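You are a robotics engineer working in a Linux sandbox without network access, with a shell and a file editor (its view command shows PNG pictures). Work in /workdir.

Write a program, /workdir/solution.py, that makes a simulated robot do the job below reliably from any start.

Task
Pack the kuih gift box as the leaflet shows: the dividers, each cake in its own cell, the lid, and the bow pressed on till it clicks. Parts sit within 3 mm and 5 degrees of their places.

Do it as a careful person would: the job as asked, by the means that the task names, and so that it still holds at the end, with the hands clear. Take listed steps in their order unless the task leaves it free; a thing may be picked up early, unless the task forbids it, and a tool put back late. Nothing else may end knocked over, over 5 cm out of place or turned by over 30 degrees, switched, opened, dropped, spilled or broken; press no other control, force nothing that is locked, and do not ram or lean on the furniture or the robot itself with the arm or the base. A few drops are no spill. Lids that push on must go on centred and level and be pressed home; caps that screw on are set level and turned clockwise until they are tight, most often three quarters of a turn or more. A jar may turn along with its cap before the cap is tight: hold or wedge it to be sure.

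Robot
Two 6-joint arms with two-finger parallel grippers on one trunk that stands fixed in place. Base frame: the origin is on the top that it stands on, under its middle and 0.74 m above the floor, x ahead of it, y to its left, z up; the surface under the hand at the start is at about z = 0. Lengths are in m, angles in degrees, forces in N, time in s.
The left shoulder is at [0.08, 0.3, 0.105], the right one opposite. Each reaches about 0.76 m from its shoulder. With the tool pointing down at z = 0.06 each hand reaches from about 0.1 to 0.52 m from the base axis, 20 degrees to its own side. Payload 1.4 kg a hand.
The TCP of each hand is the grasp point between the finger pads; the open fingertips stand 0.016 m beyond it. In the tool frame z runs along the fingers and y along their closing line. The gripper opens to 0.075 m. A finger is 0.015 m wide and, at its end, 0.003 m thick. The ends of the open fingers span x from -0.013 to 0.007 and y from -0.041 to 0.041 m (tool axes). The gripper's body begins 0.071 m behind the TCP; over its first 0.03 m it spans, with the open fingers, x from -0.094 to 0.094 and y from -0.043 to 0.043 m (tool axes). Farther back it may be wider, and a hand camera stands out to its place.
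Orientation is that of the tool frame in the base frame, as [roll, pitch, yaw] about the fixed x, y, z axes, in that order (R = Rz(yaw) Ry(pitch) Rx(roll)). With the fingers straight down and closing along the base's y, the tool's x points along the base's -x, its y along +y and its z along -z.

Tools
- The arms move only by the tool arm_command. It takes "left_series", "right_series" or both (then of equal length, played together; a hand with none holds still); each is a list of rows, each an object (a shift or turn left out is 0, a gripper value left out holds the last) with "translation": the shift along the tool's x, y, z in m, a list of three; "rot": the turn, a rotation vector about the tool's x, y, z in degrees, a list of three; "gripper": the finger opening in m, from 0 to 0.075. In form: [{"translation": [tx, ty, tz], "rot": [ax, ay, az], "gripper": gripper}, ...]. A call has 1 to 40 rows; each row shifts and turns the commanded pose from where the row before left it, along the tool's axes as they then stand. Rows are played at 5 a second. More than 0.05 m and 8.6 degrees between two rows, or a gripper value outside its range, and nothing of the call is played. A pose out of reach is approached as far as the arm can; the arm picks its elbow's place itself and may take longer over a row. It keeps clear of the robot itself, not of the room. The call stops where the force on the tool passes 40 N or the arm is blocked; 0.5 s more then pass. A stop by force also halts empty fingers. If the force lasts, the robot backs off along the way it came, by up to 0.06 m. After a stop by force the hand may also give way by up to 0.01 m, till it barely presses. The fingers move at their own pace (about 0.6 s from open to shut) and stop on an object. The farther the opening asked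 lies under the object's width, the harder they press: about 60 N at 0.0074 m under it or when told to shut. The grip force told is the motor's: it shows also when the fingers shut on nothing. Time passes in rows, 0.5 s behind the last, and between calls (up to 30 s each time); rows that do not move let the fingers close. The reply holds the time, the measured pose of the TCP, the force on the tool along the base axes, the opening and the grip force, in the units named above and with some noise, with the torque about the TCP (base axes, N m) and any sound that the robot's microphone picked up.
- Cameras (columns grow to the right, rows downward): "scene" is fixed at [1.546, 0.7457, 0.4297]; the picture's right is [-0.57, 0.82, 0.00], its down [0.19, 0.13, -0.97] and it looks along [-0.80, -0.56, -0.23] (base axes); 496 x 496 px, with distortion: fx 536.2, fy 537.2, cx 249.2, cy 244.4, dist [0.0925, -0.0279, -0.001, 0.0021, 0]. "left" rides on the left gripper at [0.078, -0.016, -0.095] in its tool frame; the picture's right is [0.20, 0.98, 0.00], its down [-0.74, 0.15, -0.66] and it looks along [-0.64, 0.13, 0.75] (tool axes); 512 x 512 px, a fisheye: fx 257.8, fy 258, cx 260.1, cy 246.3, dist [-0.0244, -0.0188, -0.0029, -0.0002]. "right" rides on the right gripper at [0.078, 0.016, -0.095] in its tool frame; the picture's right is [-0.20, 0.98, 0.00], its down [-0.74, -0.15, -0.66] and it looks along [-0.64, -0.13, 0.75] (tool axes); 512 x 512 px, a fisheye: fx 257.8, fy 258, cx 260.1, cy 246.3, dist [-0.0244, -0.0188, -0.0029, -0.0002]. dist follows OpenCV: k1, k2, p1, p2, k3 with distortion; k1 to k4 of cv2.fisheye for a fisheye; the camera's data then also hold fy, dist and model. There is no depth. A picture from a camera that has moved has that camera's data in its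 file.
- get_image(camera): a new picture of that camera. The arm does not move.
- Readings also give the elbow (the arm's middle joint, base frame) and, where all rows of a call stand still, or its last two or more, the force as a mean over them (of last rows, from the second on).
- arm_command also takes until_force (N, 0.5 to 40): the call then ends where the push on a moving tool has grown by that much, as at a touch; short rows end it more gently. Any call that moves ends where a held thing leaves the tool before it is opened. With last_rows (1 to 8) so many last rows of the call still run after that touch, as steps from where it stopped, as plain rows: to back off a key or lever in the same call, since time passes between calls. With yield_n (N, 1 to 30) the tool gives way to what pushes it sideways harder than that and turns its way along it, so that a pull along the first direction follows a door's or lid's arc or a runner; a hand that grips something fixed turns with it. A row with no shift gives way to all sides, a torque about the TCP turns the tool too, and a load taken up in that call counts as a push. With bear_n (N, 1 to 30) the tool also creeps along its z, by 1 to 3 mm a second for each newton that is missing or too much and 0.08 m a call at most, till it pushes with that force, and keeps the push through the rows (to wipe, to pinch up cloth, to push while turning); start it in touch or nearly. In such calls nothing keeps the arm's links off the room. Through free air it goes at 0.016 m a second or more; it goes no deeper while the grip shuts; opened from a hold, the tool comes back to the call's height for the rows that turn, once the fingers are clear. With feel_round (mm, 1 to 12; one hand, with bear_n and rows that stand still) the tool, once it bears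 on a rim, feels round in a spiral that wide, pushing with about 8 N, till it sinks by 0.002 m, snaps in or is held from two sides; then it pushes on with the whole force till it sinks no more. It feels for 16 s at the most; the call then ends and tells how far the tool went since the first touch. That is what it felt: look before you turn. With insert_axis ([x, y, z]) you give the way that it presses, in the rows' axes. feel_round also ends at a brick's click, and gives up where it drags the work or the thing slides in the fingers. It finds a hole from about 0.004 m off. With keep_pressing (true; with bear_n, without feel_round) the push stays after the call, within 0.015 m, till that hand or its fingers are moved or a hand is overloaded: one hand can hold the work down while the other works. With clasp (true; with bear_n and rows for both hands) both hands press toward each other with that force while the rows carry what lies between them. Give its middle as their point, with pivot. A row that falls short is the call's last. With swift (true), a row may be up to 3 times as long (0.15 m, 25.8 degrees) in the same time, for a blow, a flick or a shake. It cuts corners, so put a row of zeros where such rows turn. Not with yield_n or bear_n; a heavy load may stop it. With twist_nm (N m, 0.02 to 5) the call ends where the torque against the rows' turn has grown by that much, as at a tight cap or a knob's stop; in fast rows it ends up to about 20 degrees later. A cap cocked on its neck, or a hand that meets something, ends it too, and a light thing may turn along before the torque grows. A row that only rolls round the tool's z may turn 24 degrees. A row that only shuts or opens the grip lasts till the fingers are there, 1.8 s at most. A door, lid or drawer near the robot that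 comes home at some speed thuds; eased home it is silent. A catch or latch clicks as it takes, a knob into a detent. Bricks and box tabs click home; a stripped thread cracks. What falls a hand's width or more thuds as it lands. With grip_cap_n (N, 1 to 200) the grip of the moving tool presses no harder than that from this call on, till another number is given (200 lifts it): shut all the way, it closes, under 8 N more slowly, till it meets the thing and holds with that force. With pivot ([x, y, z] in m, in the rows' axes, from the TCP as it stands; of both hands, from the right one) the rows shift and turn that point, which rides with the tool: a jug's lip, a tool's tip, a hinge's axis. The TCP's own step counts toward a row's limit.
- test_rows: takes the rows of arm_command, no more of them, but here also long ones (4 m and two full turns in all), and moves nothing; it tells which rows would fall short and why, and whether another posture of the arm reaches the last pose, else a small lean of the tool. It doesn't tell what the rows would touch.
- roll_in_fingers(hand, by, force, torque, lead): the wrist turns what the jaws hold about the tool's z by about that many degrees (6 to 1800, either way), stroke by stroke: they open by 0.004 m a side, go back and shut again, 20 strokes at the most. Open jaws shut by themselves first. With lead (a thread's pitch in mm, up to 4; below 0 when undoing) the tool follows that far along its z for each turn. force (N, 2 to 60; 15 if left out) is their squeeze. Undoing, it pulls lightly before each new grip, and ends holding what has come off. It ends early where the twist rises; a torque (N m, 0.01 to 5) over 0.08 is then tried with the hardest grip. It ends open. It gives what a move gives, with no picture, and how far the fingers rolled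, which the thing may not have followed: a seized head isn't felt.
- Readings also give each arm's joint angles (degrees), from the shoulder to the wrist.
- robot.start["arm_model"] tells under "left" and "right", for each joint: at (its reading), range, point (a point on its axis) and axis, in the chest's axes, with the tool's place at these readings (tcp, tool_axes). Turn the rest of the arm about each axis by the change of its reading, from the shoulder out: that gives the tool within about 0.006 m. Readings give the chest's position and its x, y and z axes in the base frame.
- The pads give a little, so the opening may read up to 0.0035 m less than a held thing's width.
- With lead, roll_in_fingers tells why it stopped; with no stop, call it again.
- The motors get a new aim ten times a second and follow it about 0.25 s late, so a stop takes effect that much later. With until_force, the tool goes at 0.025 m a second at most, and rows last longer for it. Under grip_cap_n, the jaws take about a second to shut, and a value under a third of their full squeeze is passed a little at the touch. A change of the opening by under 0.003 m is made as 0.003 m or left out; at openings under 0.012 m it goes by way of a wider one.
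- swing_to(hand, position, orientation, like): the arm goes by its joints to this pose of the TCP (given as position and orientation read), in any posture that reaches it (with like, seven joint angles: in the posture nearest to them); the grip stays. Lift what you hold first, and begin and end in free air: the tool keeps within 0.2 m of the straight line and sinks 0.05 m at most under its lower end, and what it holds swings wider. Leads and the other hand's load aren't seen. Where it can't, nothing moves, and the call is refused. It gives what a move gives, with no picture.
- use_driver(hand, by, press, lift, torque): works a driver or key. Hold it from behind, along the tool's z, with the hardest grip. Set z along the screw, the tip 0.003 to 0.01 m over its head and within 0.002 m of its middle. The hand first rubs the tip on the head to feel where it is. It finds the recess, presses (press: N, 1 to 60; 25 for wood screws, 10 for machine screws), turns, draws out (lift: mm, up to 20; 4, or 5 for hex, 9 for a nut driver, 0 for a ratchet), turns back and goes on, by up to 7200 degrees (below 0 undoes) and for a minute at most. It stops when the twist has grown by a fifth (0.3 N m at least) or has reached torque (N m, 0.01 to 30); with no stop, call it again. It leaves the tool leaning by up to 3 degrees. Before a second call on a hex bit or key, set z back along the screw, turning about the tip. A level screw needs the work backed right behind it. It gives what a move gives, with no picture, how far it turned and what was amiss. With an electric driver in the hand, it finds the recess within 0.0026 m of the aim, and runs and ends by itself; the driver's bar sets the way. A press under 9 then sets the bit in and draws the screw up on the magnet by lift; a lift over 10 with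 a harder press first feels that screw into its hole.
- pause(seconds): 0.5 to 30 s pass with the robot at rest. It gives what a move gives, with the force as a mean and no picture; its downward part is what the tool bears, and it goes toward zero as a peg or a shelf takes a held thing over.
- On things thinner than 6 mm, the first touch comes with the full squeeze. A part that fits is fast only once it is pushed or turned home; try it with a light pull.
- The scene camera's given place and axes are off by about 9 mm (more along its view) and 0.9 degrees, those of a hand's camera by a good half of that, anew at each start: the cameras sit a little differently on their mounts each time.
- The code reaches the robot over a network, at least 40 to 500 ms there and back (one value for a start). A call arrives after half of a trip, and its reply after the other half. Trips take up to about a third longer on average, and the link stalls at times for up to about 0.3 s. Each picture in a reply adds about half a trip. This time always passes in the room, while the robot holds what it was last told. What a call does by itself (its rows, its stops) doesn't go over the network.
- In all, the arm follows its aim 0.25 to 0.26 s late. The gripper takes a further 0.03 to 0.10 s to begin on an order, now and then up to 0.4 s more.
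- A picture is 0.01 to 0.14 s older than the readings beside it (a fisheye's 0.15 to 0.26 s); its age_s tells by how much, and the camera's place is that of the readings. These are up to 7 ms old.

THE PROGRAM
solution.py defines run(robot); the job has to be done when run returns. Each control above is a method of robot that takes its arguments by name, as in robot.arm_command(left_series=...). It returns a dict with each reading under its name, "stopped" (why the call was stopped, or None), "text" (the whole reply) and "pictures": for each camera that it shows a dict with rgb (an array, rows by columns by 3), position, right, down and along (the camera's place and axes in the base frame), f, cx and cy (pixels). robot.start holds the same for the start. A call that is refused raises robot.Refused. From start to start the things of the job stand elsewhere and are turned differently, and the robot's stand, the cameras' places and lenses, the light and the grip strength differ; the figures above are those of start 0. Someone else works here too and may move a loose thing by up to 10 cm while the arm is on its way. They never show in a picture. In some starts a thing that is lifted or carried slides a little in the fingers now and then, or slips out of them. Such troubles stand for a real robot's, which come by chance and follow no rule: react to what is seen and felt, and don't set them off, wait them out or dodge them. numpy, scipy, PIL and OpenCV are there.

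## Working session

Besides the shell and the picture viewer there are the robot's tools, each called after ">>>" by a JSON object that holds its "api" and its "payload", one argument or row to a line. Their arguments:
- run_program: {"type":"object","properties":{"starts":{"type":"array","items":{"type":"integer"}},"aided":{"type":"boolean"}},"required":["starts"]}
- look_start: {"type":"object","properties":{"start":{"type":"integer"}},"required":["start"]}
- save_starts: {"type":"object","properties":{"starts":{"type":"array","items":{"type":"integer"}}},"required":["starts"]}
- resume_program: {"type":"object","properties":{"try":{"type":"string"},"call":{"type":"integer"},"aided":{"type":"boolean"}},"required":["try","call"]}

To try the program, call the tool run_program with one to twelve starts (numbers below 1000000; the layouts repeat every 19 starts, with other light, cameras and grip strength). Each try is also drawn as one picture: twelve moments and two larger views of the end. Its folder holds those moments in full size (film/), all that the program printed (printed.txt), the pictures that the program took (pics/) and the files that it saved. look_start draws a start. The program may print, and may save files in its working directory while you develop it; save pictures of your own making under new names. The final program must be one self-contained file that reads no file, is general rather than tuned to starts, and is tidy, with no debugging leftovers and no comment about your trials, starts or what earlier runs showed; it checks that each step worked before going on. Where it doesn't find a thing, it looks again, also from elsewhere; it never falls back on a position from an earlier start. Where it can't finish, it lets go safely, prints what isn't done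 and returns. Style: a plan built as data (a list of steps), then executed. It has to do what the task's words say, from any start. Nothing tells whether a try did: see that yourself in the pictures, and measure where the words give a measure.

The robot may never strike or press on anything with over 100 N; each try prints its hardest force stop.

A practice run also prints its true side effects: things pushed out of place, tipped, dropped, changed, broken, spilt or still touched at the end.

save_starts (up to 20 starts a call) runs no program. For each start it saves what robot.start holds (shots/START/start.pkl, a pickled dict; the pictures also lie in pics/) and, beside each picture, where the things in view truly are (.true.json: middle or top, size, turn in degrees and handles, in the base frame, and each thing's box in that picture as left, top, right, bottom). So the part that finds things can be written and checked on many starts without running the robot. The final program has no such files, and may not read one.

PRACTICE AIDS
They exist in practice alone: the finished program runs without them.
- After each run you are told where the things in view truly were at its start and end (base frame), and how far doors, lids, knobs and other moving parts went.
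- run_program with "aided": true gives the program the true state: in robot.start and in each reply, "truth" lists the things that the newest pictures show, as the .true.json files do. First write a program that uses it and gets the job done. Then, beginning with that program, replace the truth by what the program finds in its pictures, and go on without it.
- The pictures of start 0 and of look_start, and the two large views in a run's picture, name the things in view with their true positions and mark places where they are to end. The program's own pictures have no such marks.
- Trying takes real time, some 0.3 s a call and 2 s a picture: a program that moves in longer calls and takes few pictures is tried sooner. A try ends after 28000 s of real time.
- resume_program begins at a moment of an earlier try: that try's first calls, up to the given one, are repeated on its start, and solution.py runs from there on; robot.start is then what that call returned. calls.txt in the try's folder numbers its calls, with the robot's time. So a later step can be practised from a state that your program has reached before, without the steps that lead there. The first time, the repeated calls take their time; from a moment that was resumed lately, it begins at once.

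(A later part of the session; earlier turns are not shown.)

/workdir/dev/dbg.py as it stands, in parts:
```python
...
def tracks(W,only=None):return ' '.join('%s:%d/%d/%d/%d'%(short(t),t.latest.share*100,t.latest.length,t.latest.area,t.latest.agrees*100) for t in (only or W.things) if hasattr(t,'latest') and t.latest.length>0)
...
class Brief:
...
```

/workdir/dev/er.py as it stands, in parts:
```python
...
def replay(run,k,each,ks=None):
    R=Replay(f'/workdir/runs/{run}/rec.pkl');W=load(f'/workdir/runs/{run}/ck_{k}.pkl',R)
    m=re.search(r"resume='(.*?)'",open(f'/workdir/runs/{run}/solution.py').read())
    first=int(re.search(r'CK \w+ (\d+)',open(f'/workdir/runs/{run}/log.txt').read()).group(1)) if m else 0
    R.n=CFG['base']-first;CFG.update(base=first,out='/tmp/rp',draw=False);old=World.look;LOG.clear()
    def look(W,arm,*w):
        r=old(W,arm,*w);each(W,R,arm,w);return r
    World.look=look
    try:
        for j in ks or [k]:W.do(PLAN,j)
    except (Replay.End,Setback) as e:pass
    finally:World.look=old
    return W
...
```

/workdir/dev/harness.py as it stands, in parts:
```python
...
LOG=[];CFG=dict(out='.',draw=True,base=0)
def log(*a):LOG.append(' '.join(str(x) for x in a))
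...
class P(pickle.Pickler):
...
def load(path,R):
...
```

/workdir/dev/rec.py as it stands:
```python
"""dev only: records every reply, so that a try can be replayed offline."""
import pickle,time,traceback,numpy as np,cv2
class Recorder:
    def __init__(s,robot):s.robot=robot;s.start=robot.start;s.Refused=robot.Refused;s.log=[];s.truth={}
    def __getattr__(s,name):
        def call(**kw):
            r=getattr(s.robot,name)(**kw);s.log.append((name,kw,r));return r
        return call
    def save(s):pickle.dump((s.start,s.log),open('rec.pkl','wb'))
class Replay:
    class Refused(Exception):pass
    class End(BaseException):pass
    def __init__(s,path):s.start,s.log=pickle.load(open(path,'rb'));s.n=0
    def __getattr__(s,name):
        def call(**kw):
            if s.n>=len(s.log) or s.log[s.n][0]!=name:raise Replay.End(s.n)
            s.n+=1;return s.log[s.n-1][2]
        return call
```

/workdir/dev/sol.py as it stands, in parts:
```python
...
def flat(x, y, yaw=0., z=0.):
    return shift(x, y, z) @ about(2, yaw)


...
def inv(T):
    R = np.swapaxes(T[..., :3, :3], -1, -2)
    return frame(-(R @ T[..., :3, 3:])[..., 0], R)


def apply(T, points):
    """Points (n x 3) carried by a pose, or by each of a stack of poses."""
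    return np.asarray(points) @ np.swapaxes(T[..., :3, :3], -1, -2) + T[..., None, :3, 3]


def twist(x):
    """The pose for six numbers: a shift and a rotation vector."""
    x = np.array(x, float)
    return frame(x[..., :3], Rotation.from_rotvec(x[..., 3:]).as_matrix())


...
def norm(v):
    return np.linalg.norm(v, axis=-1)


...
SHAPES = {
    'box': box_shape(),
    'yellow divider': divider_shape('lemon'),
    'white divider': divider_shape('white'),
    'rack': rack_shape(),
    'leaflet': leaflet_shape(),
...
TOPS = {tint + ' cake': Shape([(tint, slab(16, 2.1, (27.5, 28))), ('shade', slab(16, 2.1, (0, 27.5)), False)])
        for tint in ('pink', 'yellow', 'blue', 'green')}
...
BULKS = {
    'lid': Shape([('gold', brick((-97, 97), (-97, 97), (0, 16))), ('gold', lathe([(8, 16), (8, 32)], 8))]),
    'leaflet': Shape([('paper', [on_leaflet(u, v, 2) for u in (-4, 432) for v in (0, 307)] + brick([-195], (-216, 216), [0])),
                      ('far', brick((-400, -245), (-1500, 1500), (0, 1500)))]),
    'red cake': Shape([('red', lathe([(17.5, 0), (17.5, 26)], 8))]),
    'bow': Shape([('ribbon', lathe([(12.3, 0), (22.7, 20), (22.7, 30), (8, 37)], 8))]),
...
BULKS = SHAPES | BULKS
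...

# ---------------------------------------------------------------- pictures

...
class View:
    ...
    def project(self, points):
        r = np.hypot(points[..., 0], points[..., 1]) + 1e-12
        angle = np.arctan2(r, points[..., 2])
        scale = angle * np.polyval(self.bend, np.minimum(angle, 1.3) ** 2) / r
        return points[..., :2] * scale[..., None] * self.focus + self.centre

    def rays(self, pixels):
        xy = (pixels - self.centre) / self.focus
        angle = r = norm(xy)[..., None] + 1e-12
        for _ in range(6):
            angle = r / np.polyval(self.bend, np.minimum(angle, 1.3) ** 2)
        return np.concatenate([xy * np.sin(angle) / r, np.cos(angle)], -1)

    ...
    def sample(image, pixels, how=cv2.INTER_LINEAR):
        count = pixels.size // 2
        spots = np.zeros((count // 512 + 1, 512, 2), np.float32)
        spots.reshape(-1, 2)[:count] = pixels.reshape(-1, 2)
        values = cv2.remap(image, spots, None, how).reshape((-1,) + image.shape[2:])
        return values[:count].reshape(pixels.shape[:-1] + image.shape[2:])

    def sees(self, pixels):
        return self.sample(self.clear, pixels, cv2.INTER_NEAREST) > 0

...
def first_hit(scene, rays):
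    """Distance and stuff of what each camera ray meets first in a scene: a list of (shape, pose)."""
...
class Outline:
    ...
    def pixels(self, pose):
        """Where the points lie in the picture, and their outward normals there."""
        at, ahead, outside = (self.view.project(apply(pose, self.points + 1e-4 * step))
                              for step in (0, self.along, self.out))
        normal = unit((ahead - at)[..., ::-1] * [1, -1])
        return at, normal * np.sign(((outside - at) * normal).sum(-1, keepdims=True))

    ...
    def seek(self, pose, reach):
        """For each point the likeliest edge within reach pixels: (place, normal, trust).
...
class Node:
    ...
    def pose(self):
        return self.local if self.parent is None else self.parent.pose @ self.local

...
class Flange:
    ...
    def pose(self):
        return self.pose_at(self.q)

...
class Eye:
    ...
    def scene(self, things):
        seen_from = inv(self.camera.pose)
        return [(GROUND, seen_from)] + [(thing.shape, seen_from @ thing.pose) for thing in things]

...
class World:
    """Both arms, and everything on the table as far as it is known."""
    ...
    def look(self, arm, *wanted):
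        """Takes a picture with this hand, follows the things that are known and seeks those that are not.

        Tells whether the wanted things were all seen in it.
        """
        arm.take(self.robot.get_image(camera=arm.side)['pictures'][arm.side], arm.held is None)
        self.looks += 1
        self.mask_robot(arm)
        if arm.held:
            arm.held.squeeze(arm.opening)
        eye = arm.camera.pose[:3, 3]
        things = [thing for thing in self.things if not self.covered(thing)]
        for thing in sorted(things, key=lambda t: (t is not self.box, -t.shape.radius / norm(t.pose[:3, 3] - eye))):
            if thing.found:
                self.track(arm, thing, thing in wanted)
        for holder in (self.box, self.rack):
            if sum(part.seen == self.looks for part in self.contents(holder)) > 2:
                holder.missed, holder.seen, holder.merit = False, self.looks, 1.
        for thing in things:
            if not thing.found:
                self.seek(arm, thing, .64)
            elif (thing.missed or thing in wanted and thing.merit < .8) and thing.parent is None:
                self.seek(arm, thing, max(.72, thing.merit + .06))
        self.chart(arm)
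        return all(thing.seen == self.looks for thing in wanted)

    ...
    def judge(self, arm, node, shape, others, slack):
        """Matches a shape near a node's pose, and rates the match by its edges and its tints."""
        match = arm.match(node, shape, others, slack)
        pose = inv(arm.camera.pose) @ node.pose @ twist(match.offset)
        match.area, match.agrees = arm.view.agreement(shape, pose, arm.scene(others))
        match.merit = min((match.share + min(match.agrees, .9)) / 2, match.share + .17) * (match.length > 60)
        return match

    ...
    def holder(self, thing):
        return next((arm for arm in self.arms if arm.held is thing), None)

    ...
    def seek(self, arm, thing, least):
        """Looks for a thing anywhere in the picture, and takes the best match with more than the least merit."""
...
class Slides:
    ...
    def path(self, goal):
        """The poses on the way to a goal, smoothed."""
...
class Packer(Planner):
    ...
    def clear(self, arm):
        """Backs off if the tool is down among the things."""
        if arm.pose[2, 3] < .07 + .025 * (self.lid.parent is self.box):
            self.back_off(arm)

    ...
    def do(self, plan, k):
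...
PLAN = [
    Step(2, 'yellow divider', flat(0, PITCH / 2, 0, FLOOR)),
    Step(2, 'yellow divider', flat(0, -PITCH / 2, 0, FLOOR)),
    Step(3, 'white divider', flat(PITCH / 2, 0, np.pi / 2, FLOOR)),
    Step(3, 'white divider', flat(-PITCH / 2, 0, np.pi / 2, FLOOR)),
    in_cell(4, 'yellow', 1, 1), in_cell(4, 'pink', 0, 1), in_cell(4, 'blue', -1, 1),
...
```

View /workdir/dev/v.png

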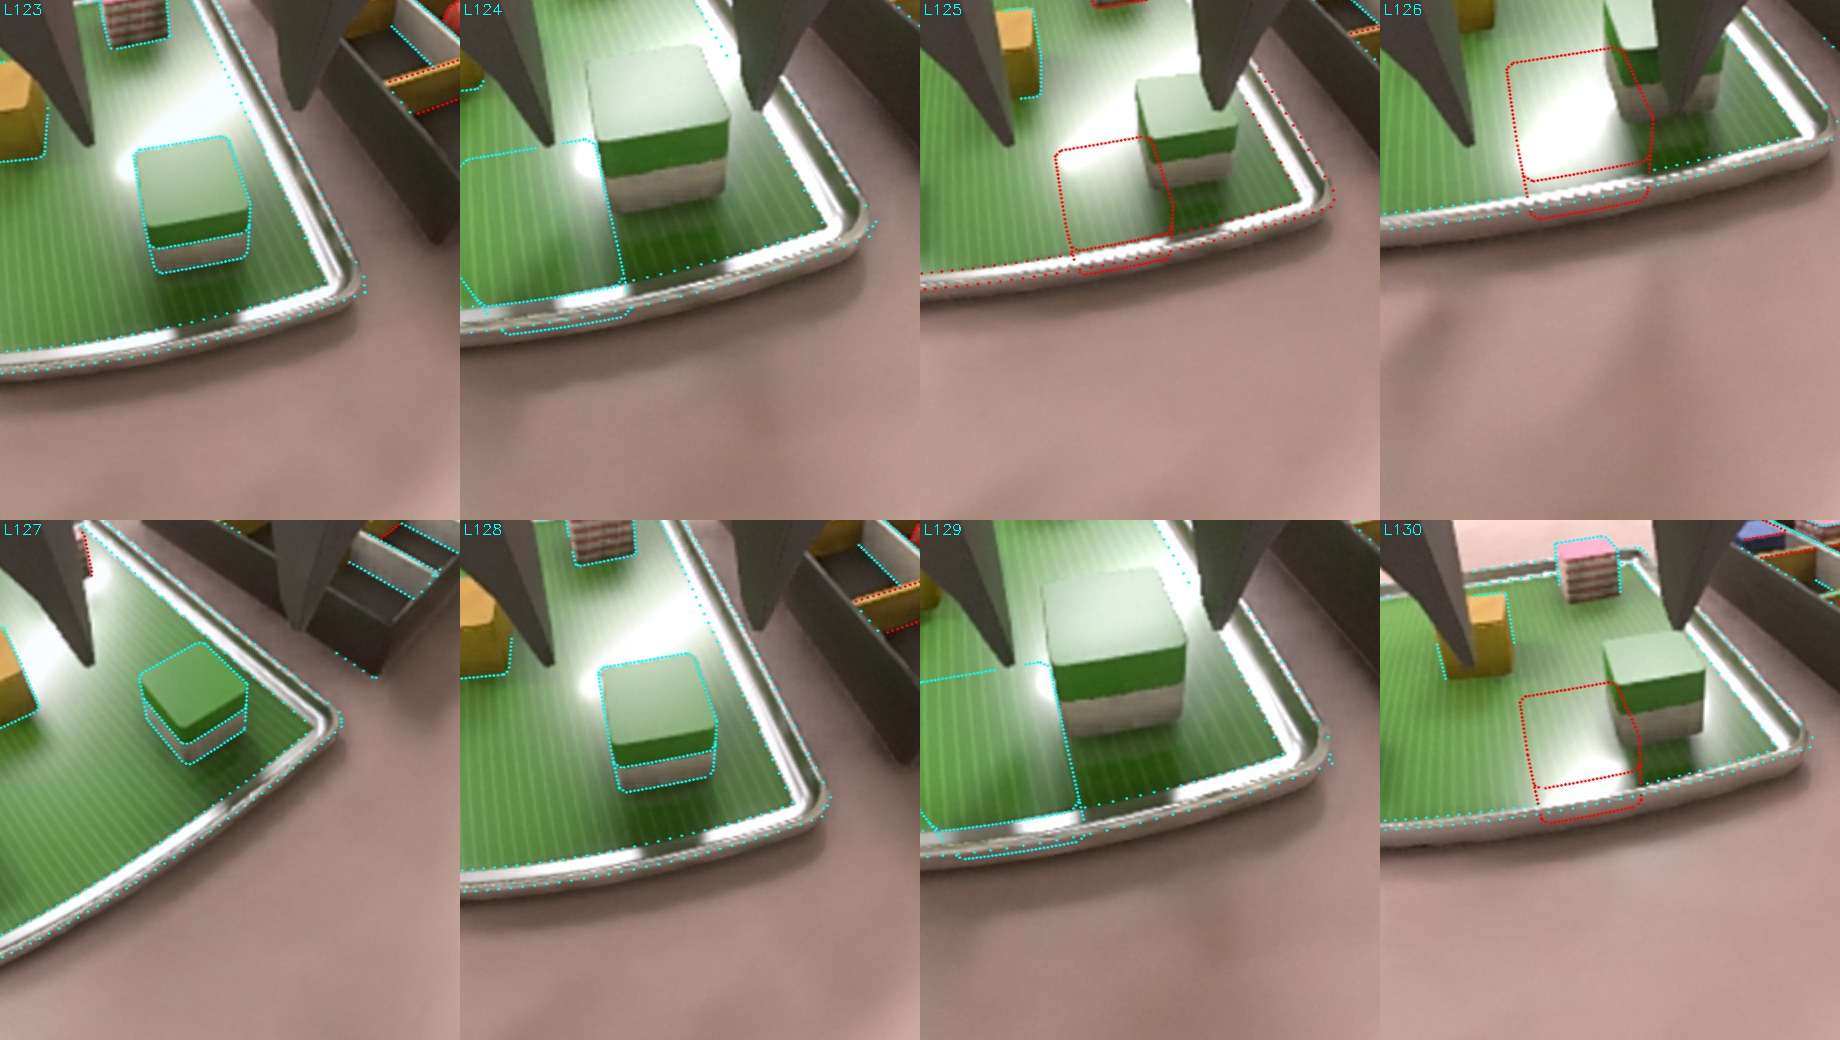

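```bash
cd /workdir/dev; df -h /workdir | tail -1; ls -la ../runs/071_start34/rec.pkl ../runs/071_start34/ck_3.pkl; ls -d ../runs/06[0-5]* | tr '\n' ' '
cat > snap.py <<'EOF'
"""snap.py RUN...: replays each step of a try and keeps the world as it was before every look at wanted things."""
from harness import *
os.makedirs('/workdir/snap',exist_ok=True);os.makedirs('/tmp/rp',exist_ok=True)
old=World.look
for run in sys.argv[1:]:
    R=Replay(f'/workdir/runs/{run}/rec.pkl');count=0
    def look(W,arm,*w):
        global count
        if w and R.n<len(R.log) and R.log[R.n][0]=='get_image' and R.log[R.n][1]['camera']==arm.side:
            r=R.log[R.n][2];count+=1
            with open(f'/workdir/snap/{run}_{W.looks+1:03d}.pkl','wb') as f:
                pickle.dump((dict(pictures={arm.side:r['pictures'][arm.side]}),r.get('truth'),arm.side,[W.things.index(t) for t in w]),f);P(f).dump((0,W))
        return old(W,arm,*w)
    World.look=look
    for k in range(15):
        if not os.path.exists(f'/workdir/runs/{run}/ck_{k}.pkl'):continue
        W=load(f'/workdir/runs/{run}/ck_{k}.pkl',R);R.n=CFG['base'];CFG.update(base=0,out='/tmp/rp',draw=False);LOG.clear()
        try:W.do(PLAN,k)
        except (Replay.End,Setback) as e:pass
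    print(run,count,flush=True)
EOF
cp sol.py sol_071.py
(cd ../runs; ls -d 064_* 065_* 071_*) > /tmp/runs.txt; head -9 /tmp/runs.txt | xargs python3 snap.py > /tmp/s1.txt 2>&1 & tail -n +10 /tmp/runs.txt | xargs python3 snap.py > /tmp/s2.txt 2>&1 & sleep 560; cat /tmp/s1.txt /tmp/s2.txt
```

```text
/dev/vda        252G  9.4G   72G  12% /
-rw-r--r-- 1 agent agent    302235 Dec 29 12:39 ../runs/071_start34/ck_3.pkl
-rw-r--r-- 1 agent agent 111837949 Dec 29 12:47 ../runs/071_start34/rec.pkl
../runs/060_start0 ../runs/061_start0 ../runs/062_start9 ../runs/063_start9 ../runs/064_start0 ../runs/064_start10 ../runs/064_start11 ../runs/064_start16 ../runs/064_start3 ../runs/064_start7 ../runs/065_start20 ../runs/065_start21 ../runs/065_start23 ../runs/065_start24 ../runs/065_start25 ../runs/065_start27 Setback: the yellow divider is caught on its way down
Traceback (most recent call last):
  File "/workdir/dev/snap.py", line 18, in <module>
    try:W.do(PLAN,k)
        ~~~~^^^^^^^^
  File "/workdir/dev/sol.py", line 2126, in do
    self.persist(self.pack, step, ahead)
    ~~~~~~~~~~~~^^^^^^^^^^^^^^^^^^^^^^^^
  File "/workdir/dev/sol.py", line 2111, in persist
    return job(*details)
  File "/workdir/dev/sol.py", line 2066, in pack
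    if not self.sits(step, within):
           ~~~~~~~~~^^^^^^^^^^^^^^
  File "/workdir/dev/harness.py", line 15, in new
    def new(s,*a,**k):return f(old,s,*a,**k)
                             ~^^^^^^^^^^^^^^
  File "/workdir/dev/harness.py", line 90, in _
    try:r=f(W,step,*a)
          ~^^^^^^^^^^^
  File "/workdir/dev/sol.py", line 2022, in sits
    self.inspect(thing)
    ~~~~~~~~~~~~^^^^^^^
  File "/workdir/dev/sol.py", line 1408, in inspect
    if self.look(arm, thing):
       ~~~~~~~~~^^^^^^^^^^^^
  File "/workdir/dev/snap.py", line 12, in look
    pickle.dump((dict(pictures={arm.side:r['pictures'][arm.side]}),r.get('truth'),arm.side,[W.things.index(t) for t in w]),f);P(f).dump((0,W))
                                                                                                                              ~~~~~~~~~^^^^^^^
AttributeError: Can't get local object '_.<locals>.<lambda>'
Traceback (most recent call last):
  File "/workdir/dev/snap.py", line 18, in <module>
    try:W.do(PLAN,k)
        ~~~~^^^^^^^^
  File "/workdir/dev/sol.py", line 2126, in do
    self.persist(self.pack, step, ahead)
    ~~~~~~~~~~~~^^^^^^^^^^^^^^^^^^^^^^^^
  File "/workdir/dev/sol.py", line 2111, in persist
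    return job(*details)
  File "/workdir/dev/sol.py", line 2066, in pack
    if not self.sits(step, within):
           ~~~~~~~~~^^^^^^^^^^^^^^
  File "/workdir/dev/harness.py", line 15, in new
    def new(s,*a,**k):return f(old,s,*a,**k)
                             ~^^^^^^^^^^^^^^
  File "/workdir/dev/harness.py", line 90, in _
    try:r=f(W,step,*a)
          ~^^^^^^^^^^^
  File "/workdir/dev/sol.py", line 2022, in sits
    self.inspect(thing)
    ~~~~~~~~~~~~^^^^^^^
  File "/workdir/dev/sol.py", line 1408, in inspect
    if self.look(arm, thing):
       ~~~~~~~~~^^^^^^^^^^^^
  File "/workdir/dev/snap.py", line 12, in look
    pickle.dump((dict(pictures={arm.side:r['pictures'][arm.side]}),r.get('truth'),arm.side,[W.things.index(t) for t in w]),f);P(f).dump((0,W))
                                                                                                                              ~~~~~~~~~^^^^^^^
AttributeError: Can't get local object '_.<locals>.<lambda>'
```

```bash
cd /workdir/dev; sed -i 's/^old=World.look/old=World.look;Packer.sits=Packer.sits.orig/' snap.py; rm -f ../snap/*
head -9 /tmp/runs.txt | xargs python3 snap.py > /tmp/s1.txt 2>&1 & tail -n +10 /tmp/runs.txt | xargs python3 snap.py > /tmp/s2.txt 2>&1 & sleep 30; cat /tmp/s1.txt /tmp/s2.txt | tail; wait; grep -hv Setback /tmp/s1.txt /tmp/s2.txt
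```

```text
Still running in the background as job /tmp/bash_jobs.1000/556e102a293e (pid 12818).
```

```bash
cd /workdir/dev; cat > bench.py <<'EOF'
"""bench.py OUT PART/PARTS [pattern] [neg]: looks again at kept snapshots with the current code."""
from harness import *
import glob,zlib
NAMES=dict(bow='bow',lid='lid',box='gift box')
MID=dict(bow=.018,lid=.016,box=.019)
def miss(truth,kind,pose):
    fam=kind.split()[-1];key=NAMES.get(kind) or (kind if fam=='divider' else kind.split()[0])
    c=[x for x in truth if key in x['name'] and (fam!='cake' or 'cake' in x['name'])]
    if kind in('rack','tray','leaflet'):return np.nan
    est=apply(pose,[(0,0,MID.get(kind,.011 if fam=='divider' else .013 if 'red' in kind else .014))])[0]
    return min([norm(est-x['centre']) for x in c]+[.5])*1e3
class Still:
    Refused=Replay.Refused
    def __init__(s,r):s.r=s.start=r
    def get_image(s,camera):return s.r
def snap(path):
    f=open(path,'rb');r,truth,side,wanted=pickle.load(f);R=Still(r)
    class Un(pickle.Unpickler):
        def persistent_load(s,i):return PLAN[i] if isinstance(i,int) else dict(robot=R,none=None,reply=r)[i]
    W=Un(f).load()[1]
    for t in W.things:t.shape,t.bulk=(TOPS if t.parent is W.box and t.kind in TOPS else SHAPES)[t.kind],BULKS[t.kind]
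    return W,W.arms[side=='right'],[W.things[k] for k in wanted],truth
def where(W,t):return 'held' if W.holder(t) else 'box' if t.parent is W.box else 'free'
World.look=World.look.orig;judge=World.judge.orig;CUR={};JUD=[]
def j(W,arm,node,shape,others,slack):
    m=judge(W,arm,node,shape,others,slack);t=CUR['seek'] if node is W.probe else node;node.latest=dbg.Brief(m)
    if t in CUR['wanted'] and m.length>0:
        JUD.append(dict(snap=CUR['snap'],neg=CUR['neg'],kind=t.kind,where=where(W,t),probe=node is W.probe,share=m.share,length=m.length,area=m.area,agrees=m.agrees,merit=m.merit,
            err=miss(CUR['truth'],t.kind,node.pose@twist(m.offset)),moved=norm(m.offset[:3])*1e3,extra=EXTRA(arm,m,shape,inv(arm.camera.pose)@node.pose@twist(m.offset),others)))
    return m
EXTRA=lambda *a:None
World.judge=j;seek=World.seek
def s(W,arm,thing,least):CUR['seek']=thing;return seek(W,arm,thing,least)
World.seek=s
def one(path,neg=False):
    W,arm,wanted,truth=snap(path);name=os.path.basename(path)[:-4];rng=np.random.default_rng(zlib.crc32(name.encode()))
    if neg:
        t=wanted[0]
        if t.parent not in (None,W.rack) and not W.holder(t):return W,arm,[]
        a=rng.uniform(0,7);d=rng.uniform(.015,.07);wanted=[t]
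        if W.holder(t):
            if t.family=='divider':return W,arm,[]
            return W,arm,[]
        t.local=t.local@flat(d*np.cos(a),d*np.sin(a),rng.uniform(-.4,.4))
    CUR.update(snap=name,neg=neg,wanted=wanted,truth=truth);before=[t.pose for t in wanted];W.look(arm,*wanted)
    return W,arm,[dict(snap=name,neg=neg,kind=t.kind,where=where(W,t),seen=t.seen==W.looks,missed=t.missed,merit=t.merit,err=miss(truth,t.kind,t.pose),err0=miss(truth,t.kind,p),jump=norm((t.pose-p)[:3,3])*1e3,told=dbg.tracks(W,[t])) for t,p in zip(wanted,before)]
def all_(out,part,pattern='*',neg=''):
    a,b=map(int,part.split('/'));res=[]
    for k,p in enumerate(sorted(glob.glob(f'/workdir/snap/{pattern}.pkl'))[a::b]):
        res+=one(p)[2]
        if neg:res+=one(p,True)[2]
    pickle.dump((res,JUD),open(f'/tmp/{out}_{a}.pkl','wb'))
if __name__=='__main__':all_(*sys.argv[1:])
EOF
cat > bx.py <<'EOF'
import bench;from bench import *
def extra(arm,m,shape,pose,others):
    v,o=arm.view,m.outline;at,n=o.pixels(pose);t=n[:,::-1]*[1,-1]
    if not hasattr(v,'G'):
        L=np.log(cv2.GaussianBlur(v.image,None,.8)+20);v.G=[cv2.Sobel(L,-1,1,0)/8,cv2.Sobel(L,-1,0,1)/8]
    offs=np.arange(-4,4.1,.5);line=at[:,None]+offs[:,None]*n[:,None]
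    gx,gy=(sum(v.sample(g,line+k*t[:,None]) for k in(-1.5,0,1.5))/3 for g in v.G)
    gn=norm(gx*n[:,None,:1]+gy*n[:,None,1:]);gt=norm(gx*t[:,None,:1]+gy*t[:,None,1:])
    # glare
    corners=v.project(apply(pose,np.concatenate(shape.corners))).clip(0,511);low,size=corners.min(0),np.ptp(corners,axis=0)+1e-6
    px=low+size*np.random.default_rng(0).random((300,2));px=px[v.sees(px)];rays=v.rays(px);d,st=first_hit([(shape,pose)],rays);sh=np.isfinite(d)
    sh[sh]=d[sh]<first_hit(arm.scene(others),rays[sh])[0]
    return dict(gn=gn.astype(np.float16),gt=gt.astype(np.float16),good=(m.trust*(abs(m.miss)<1.2)).astype(np.float16),stuff=o.stuff.astype(np.int8),back=o.back.astype(np.int8),rgb=v.sample(v.soft,px[sh]).astype(np.float16),st=st[sh].astype(np.int8))
bench.EXTRA=extra
all_(*sys.argv[1:])
EOF
sleep 120; cat /tmp/s1.txt /tmp/s2.txt | grep -v Setback; ls ../snap | wc -l
```

```text
064_start0 95
064_start10 93
064_start11 99
064_start16 81
064_start3 102
064_start7 72
065_start20 92
065_start21 61
065_start23 104
065_start24 108
065_start25 125
065_start27 92
071_start28 120
071_start31 121
071_start32 143
071_start33 119
071_start34 124
1842
```

```bash
cd /workdir/dev; while pgrep -f snap.py >/dev/null; do sleep 5; done; ls ../snap | wc -l; export OMP_NUM_THREADS=1 OPENBLAS_NUM_THREADS=1; (python3 bx.py b0 0/2 '*' neg > /tmp/s1.txt 2>&1 & python3 bx.py b0 1/2 '*' neg > /tmp/s2.txt 2>&1; wait; tail -5 /tmp/s1.txt /tmp/s2.txt)
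```

```text
1887
Still running in the background as job /tmp/bash_jobs.1000/a5e86be8a5e6 (pid 12877).
```

```bash
for i in $(seq 115); do [ -f /tmp/bash_jobs.1000/a5e86be8a5e6/rc ] && break; sleep 5; done; cat /tmp/bash_jobs.1000/a5e86be8a5e6/stdout
```

```text
1887
```

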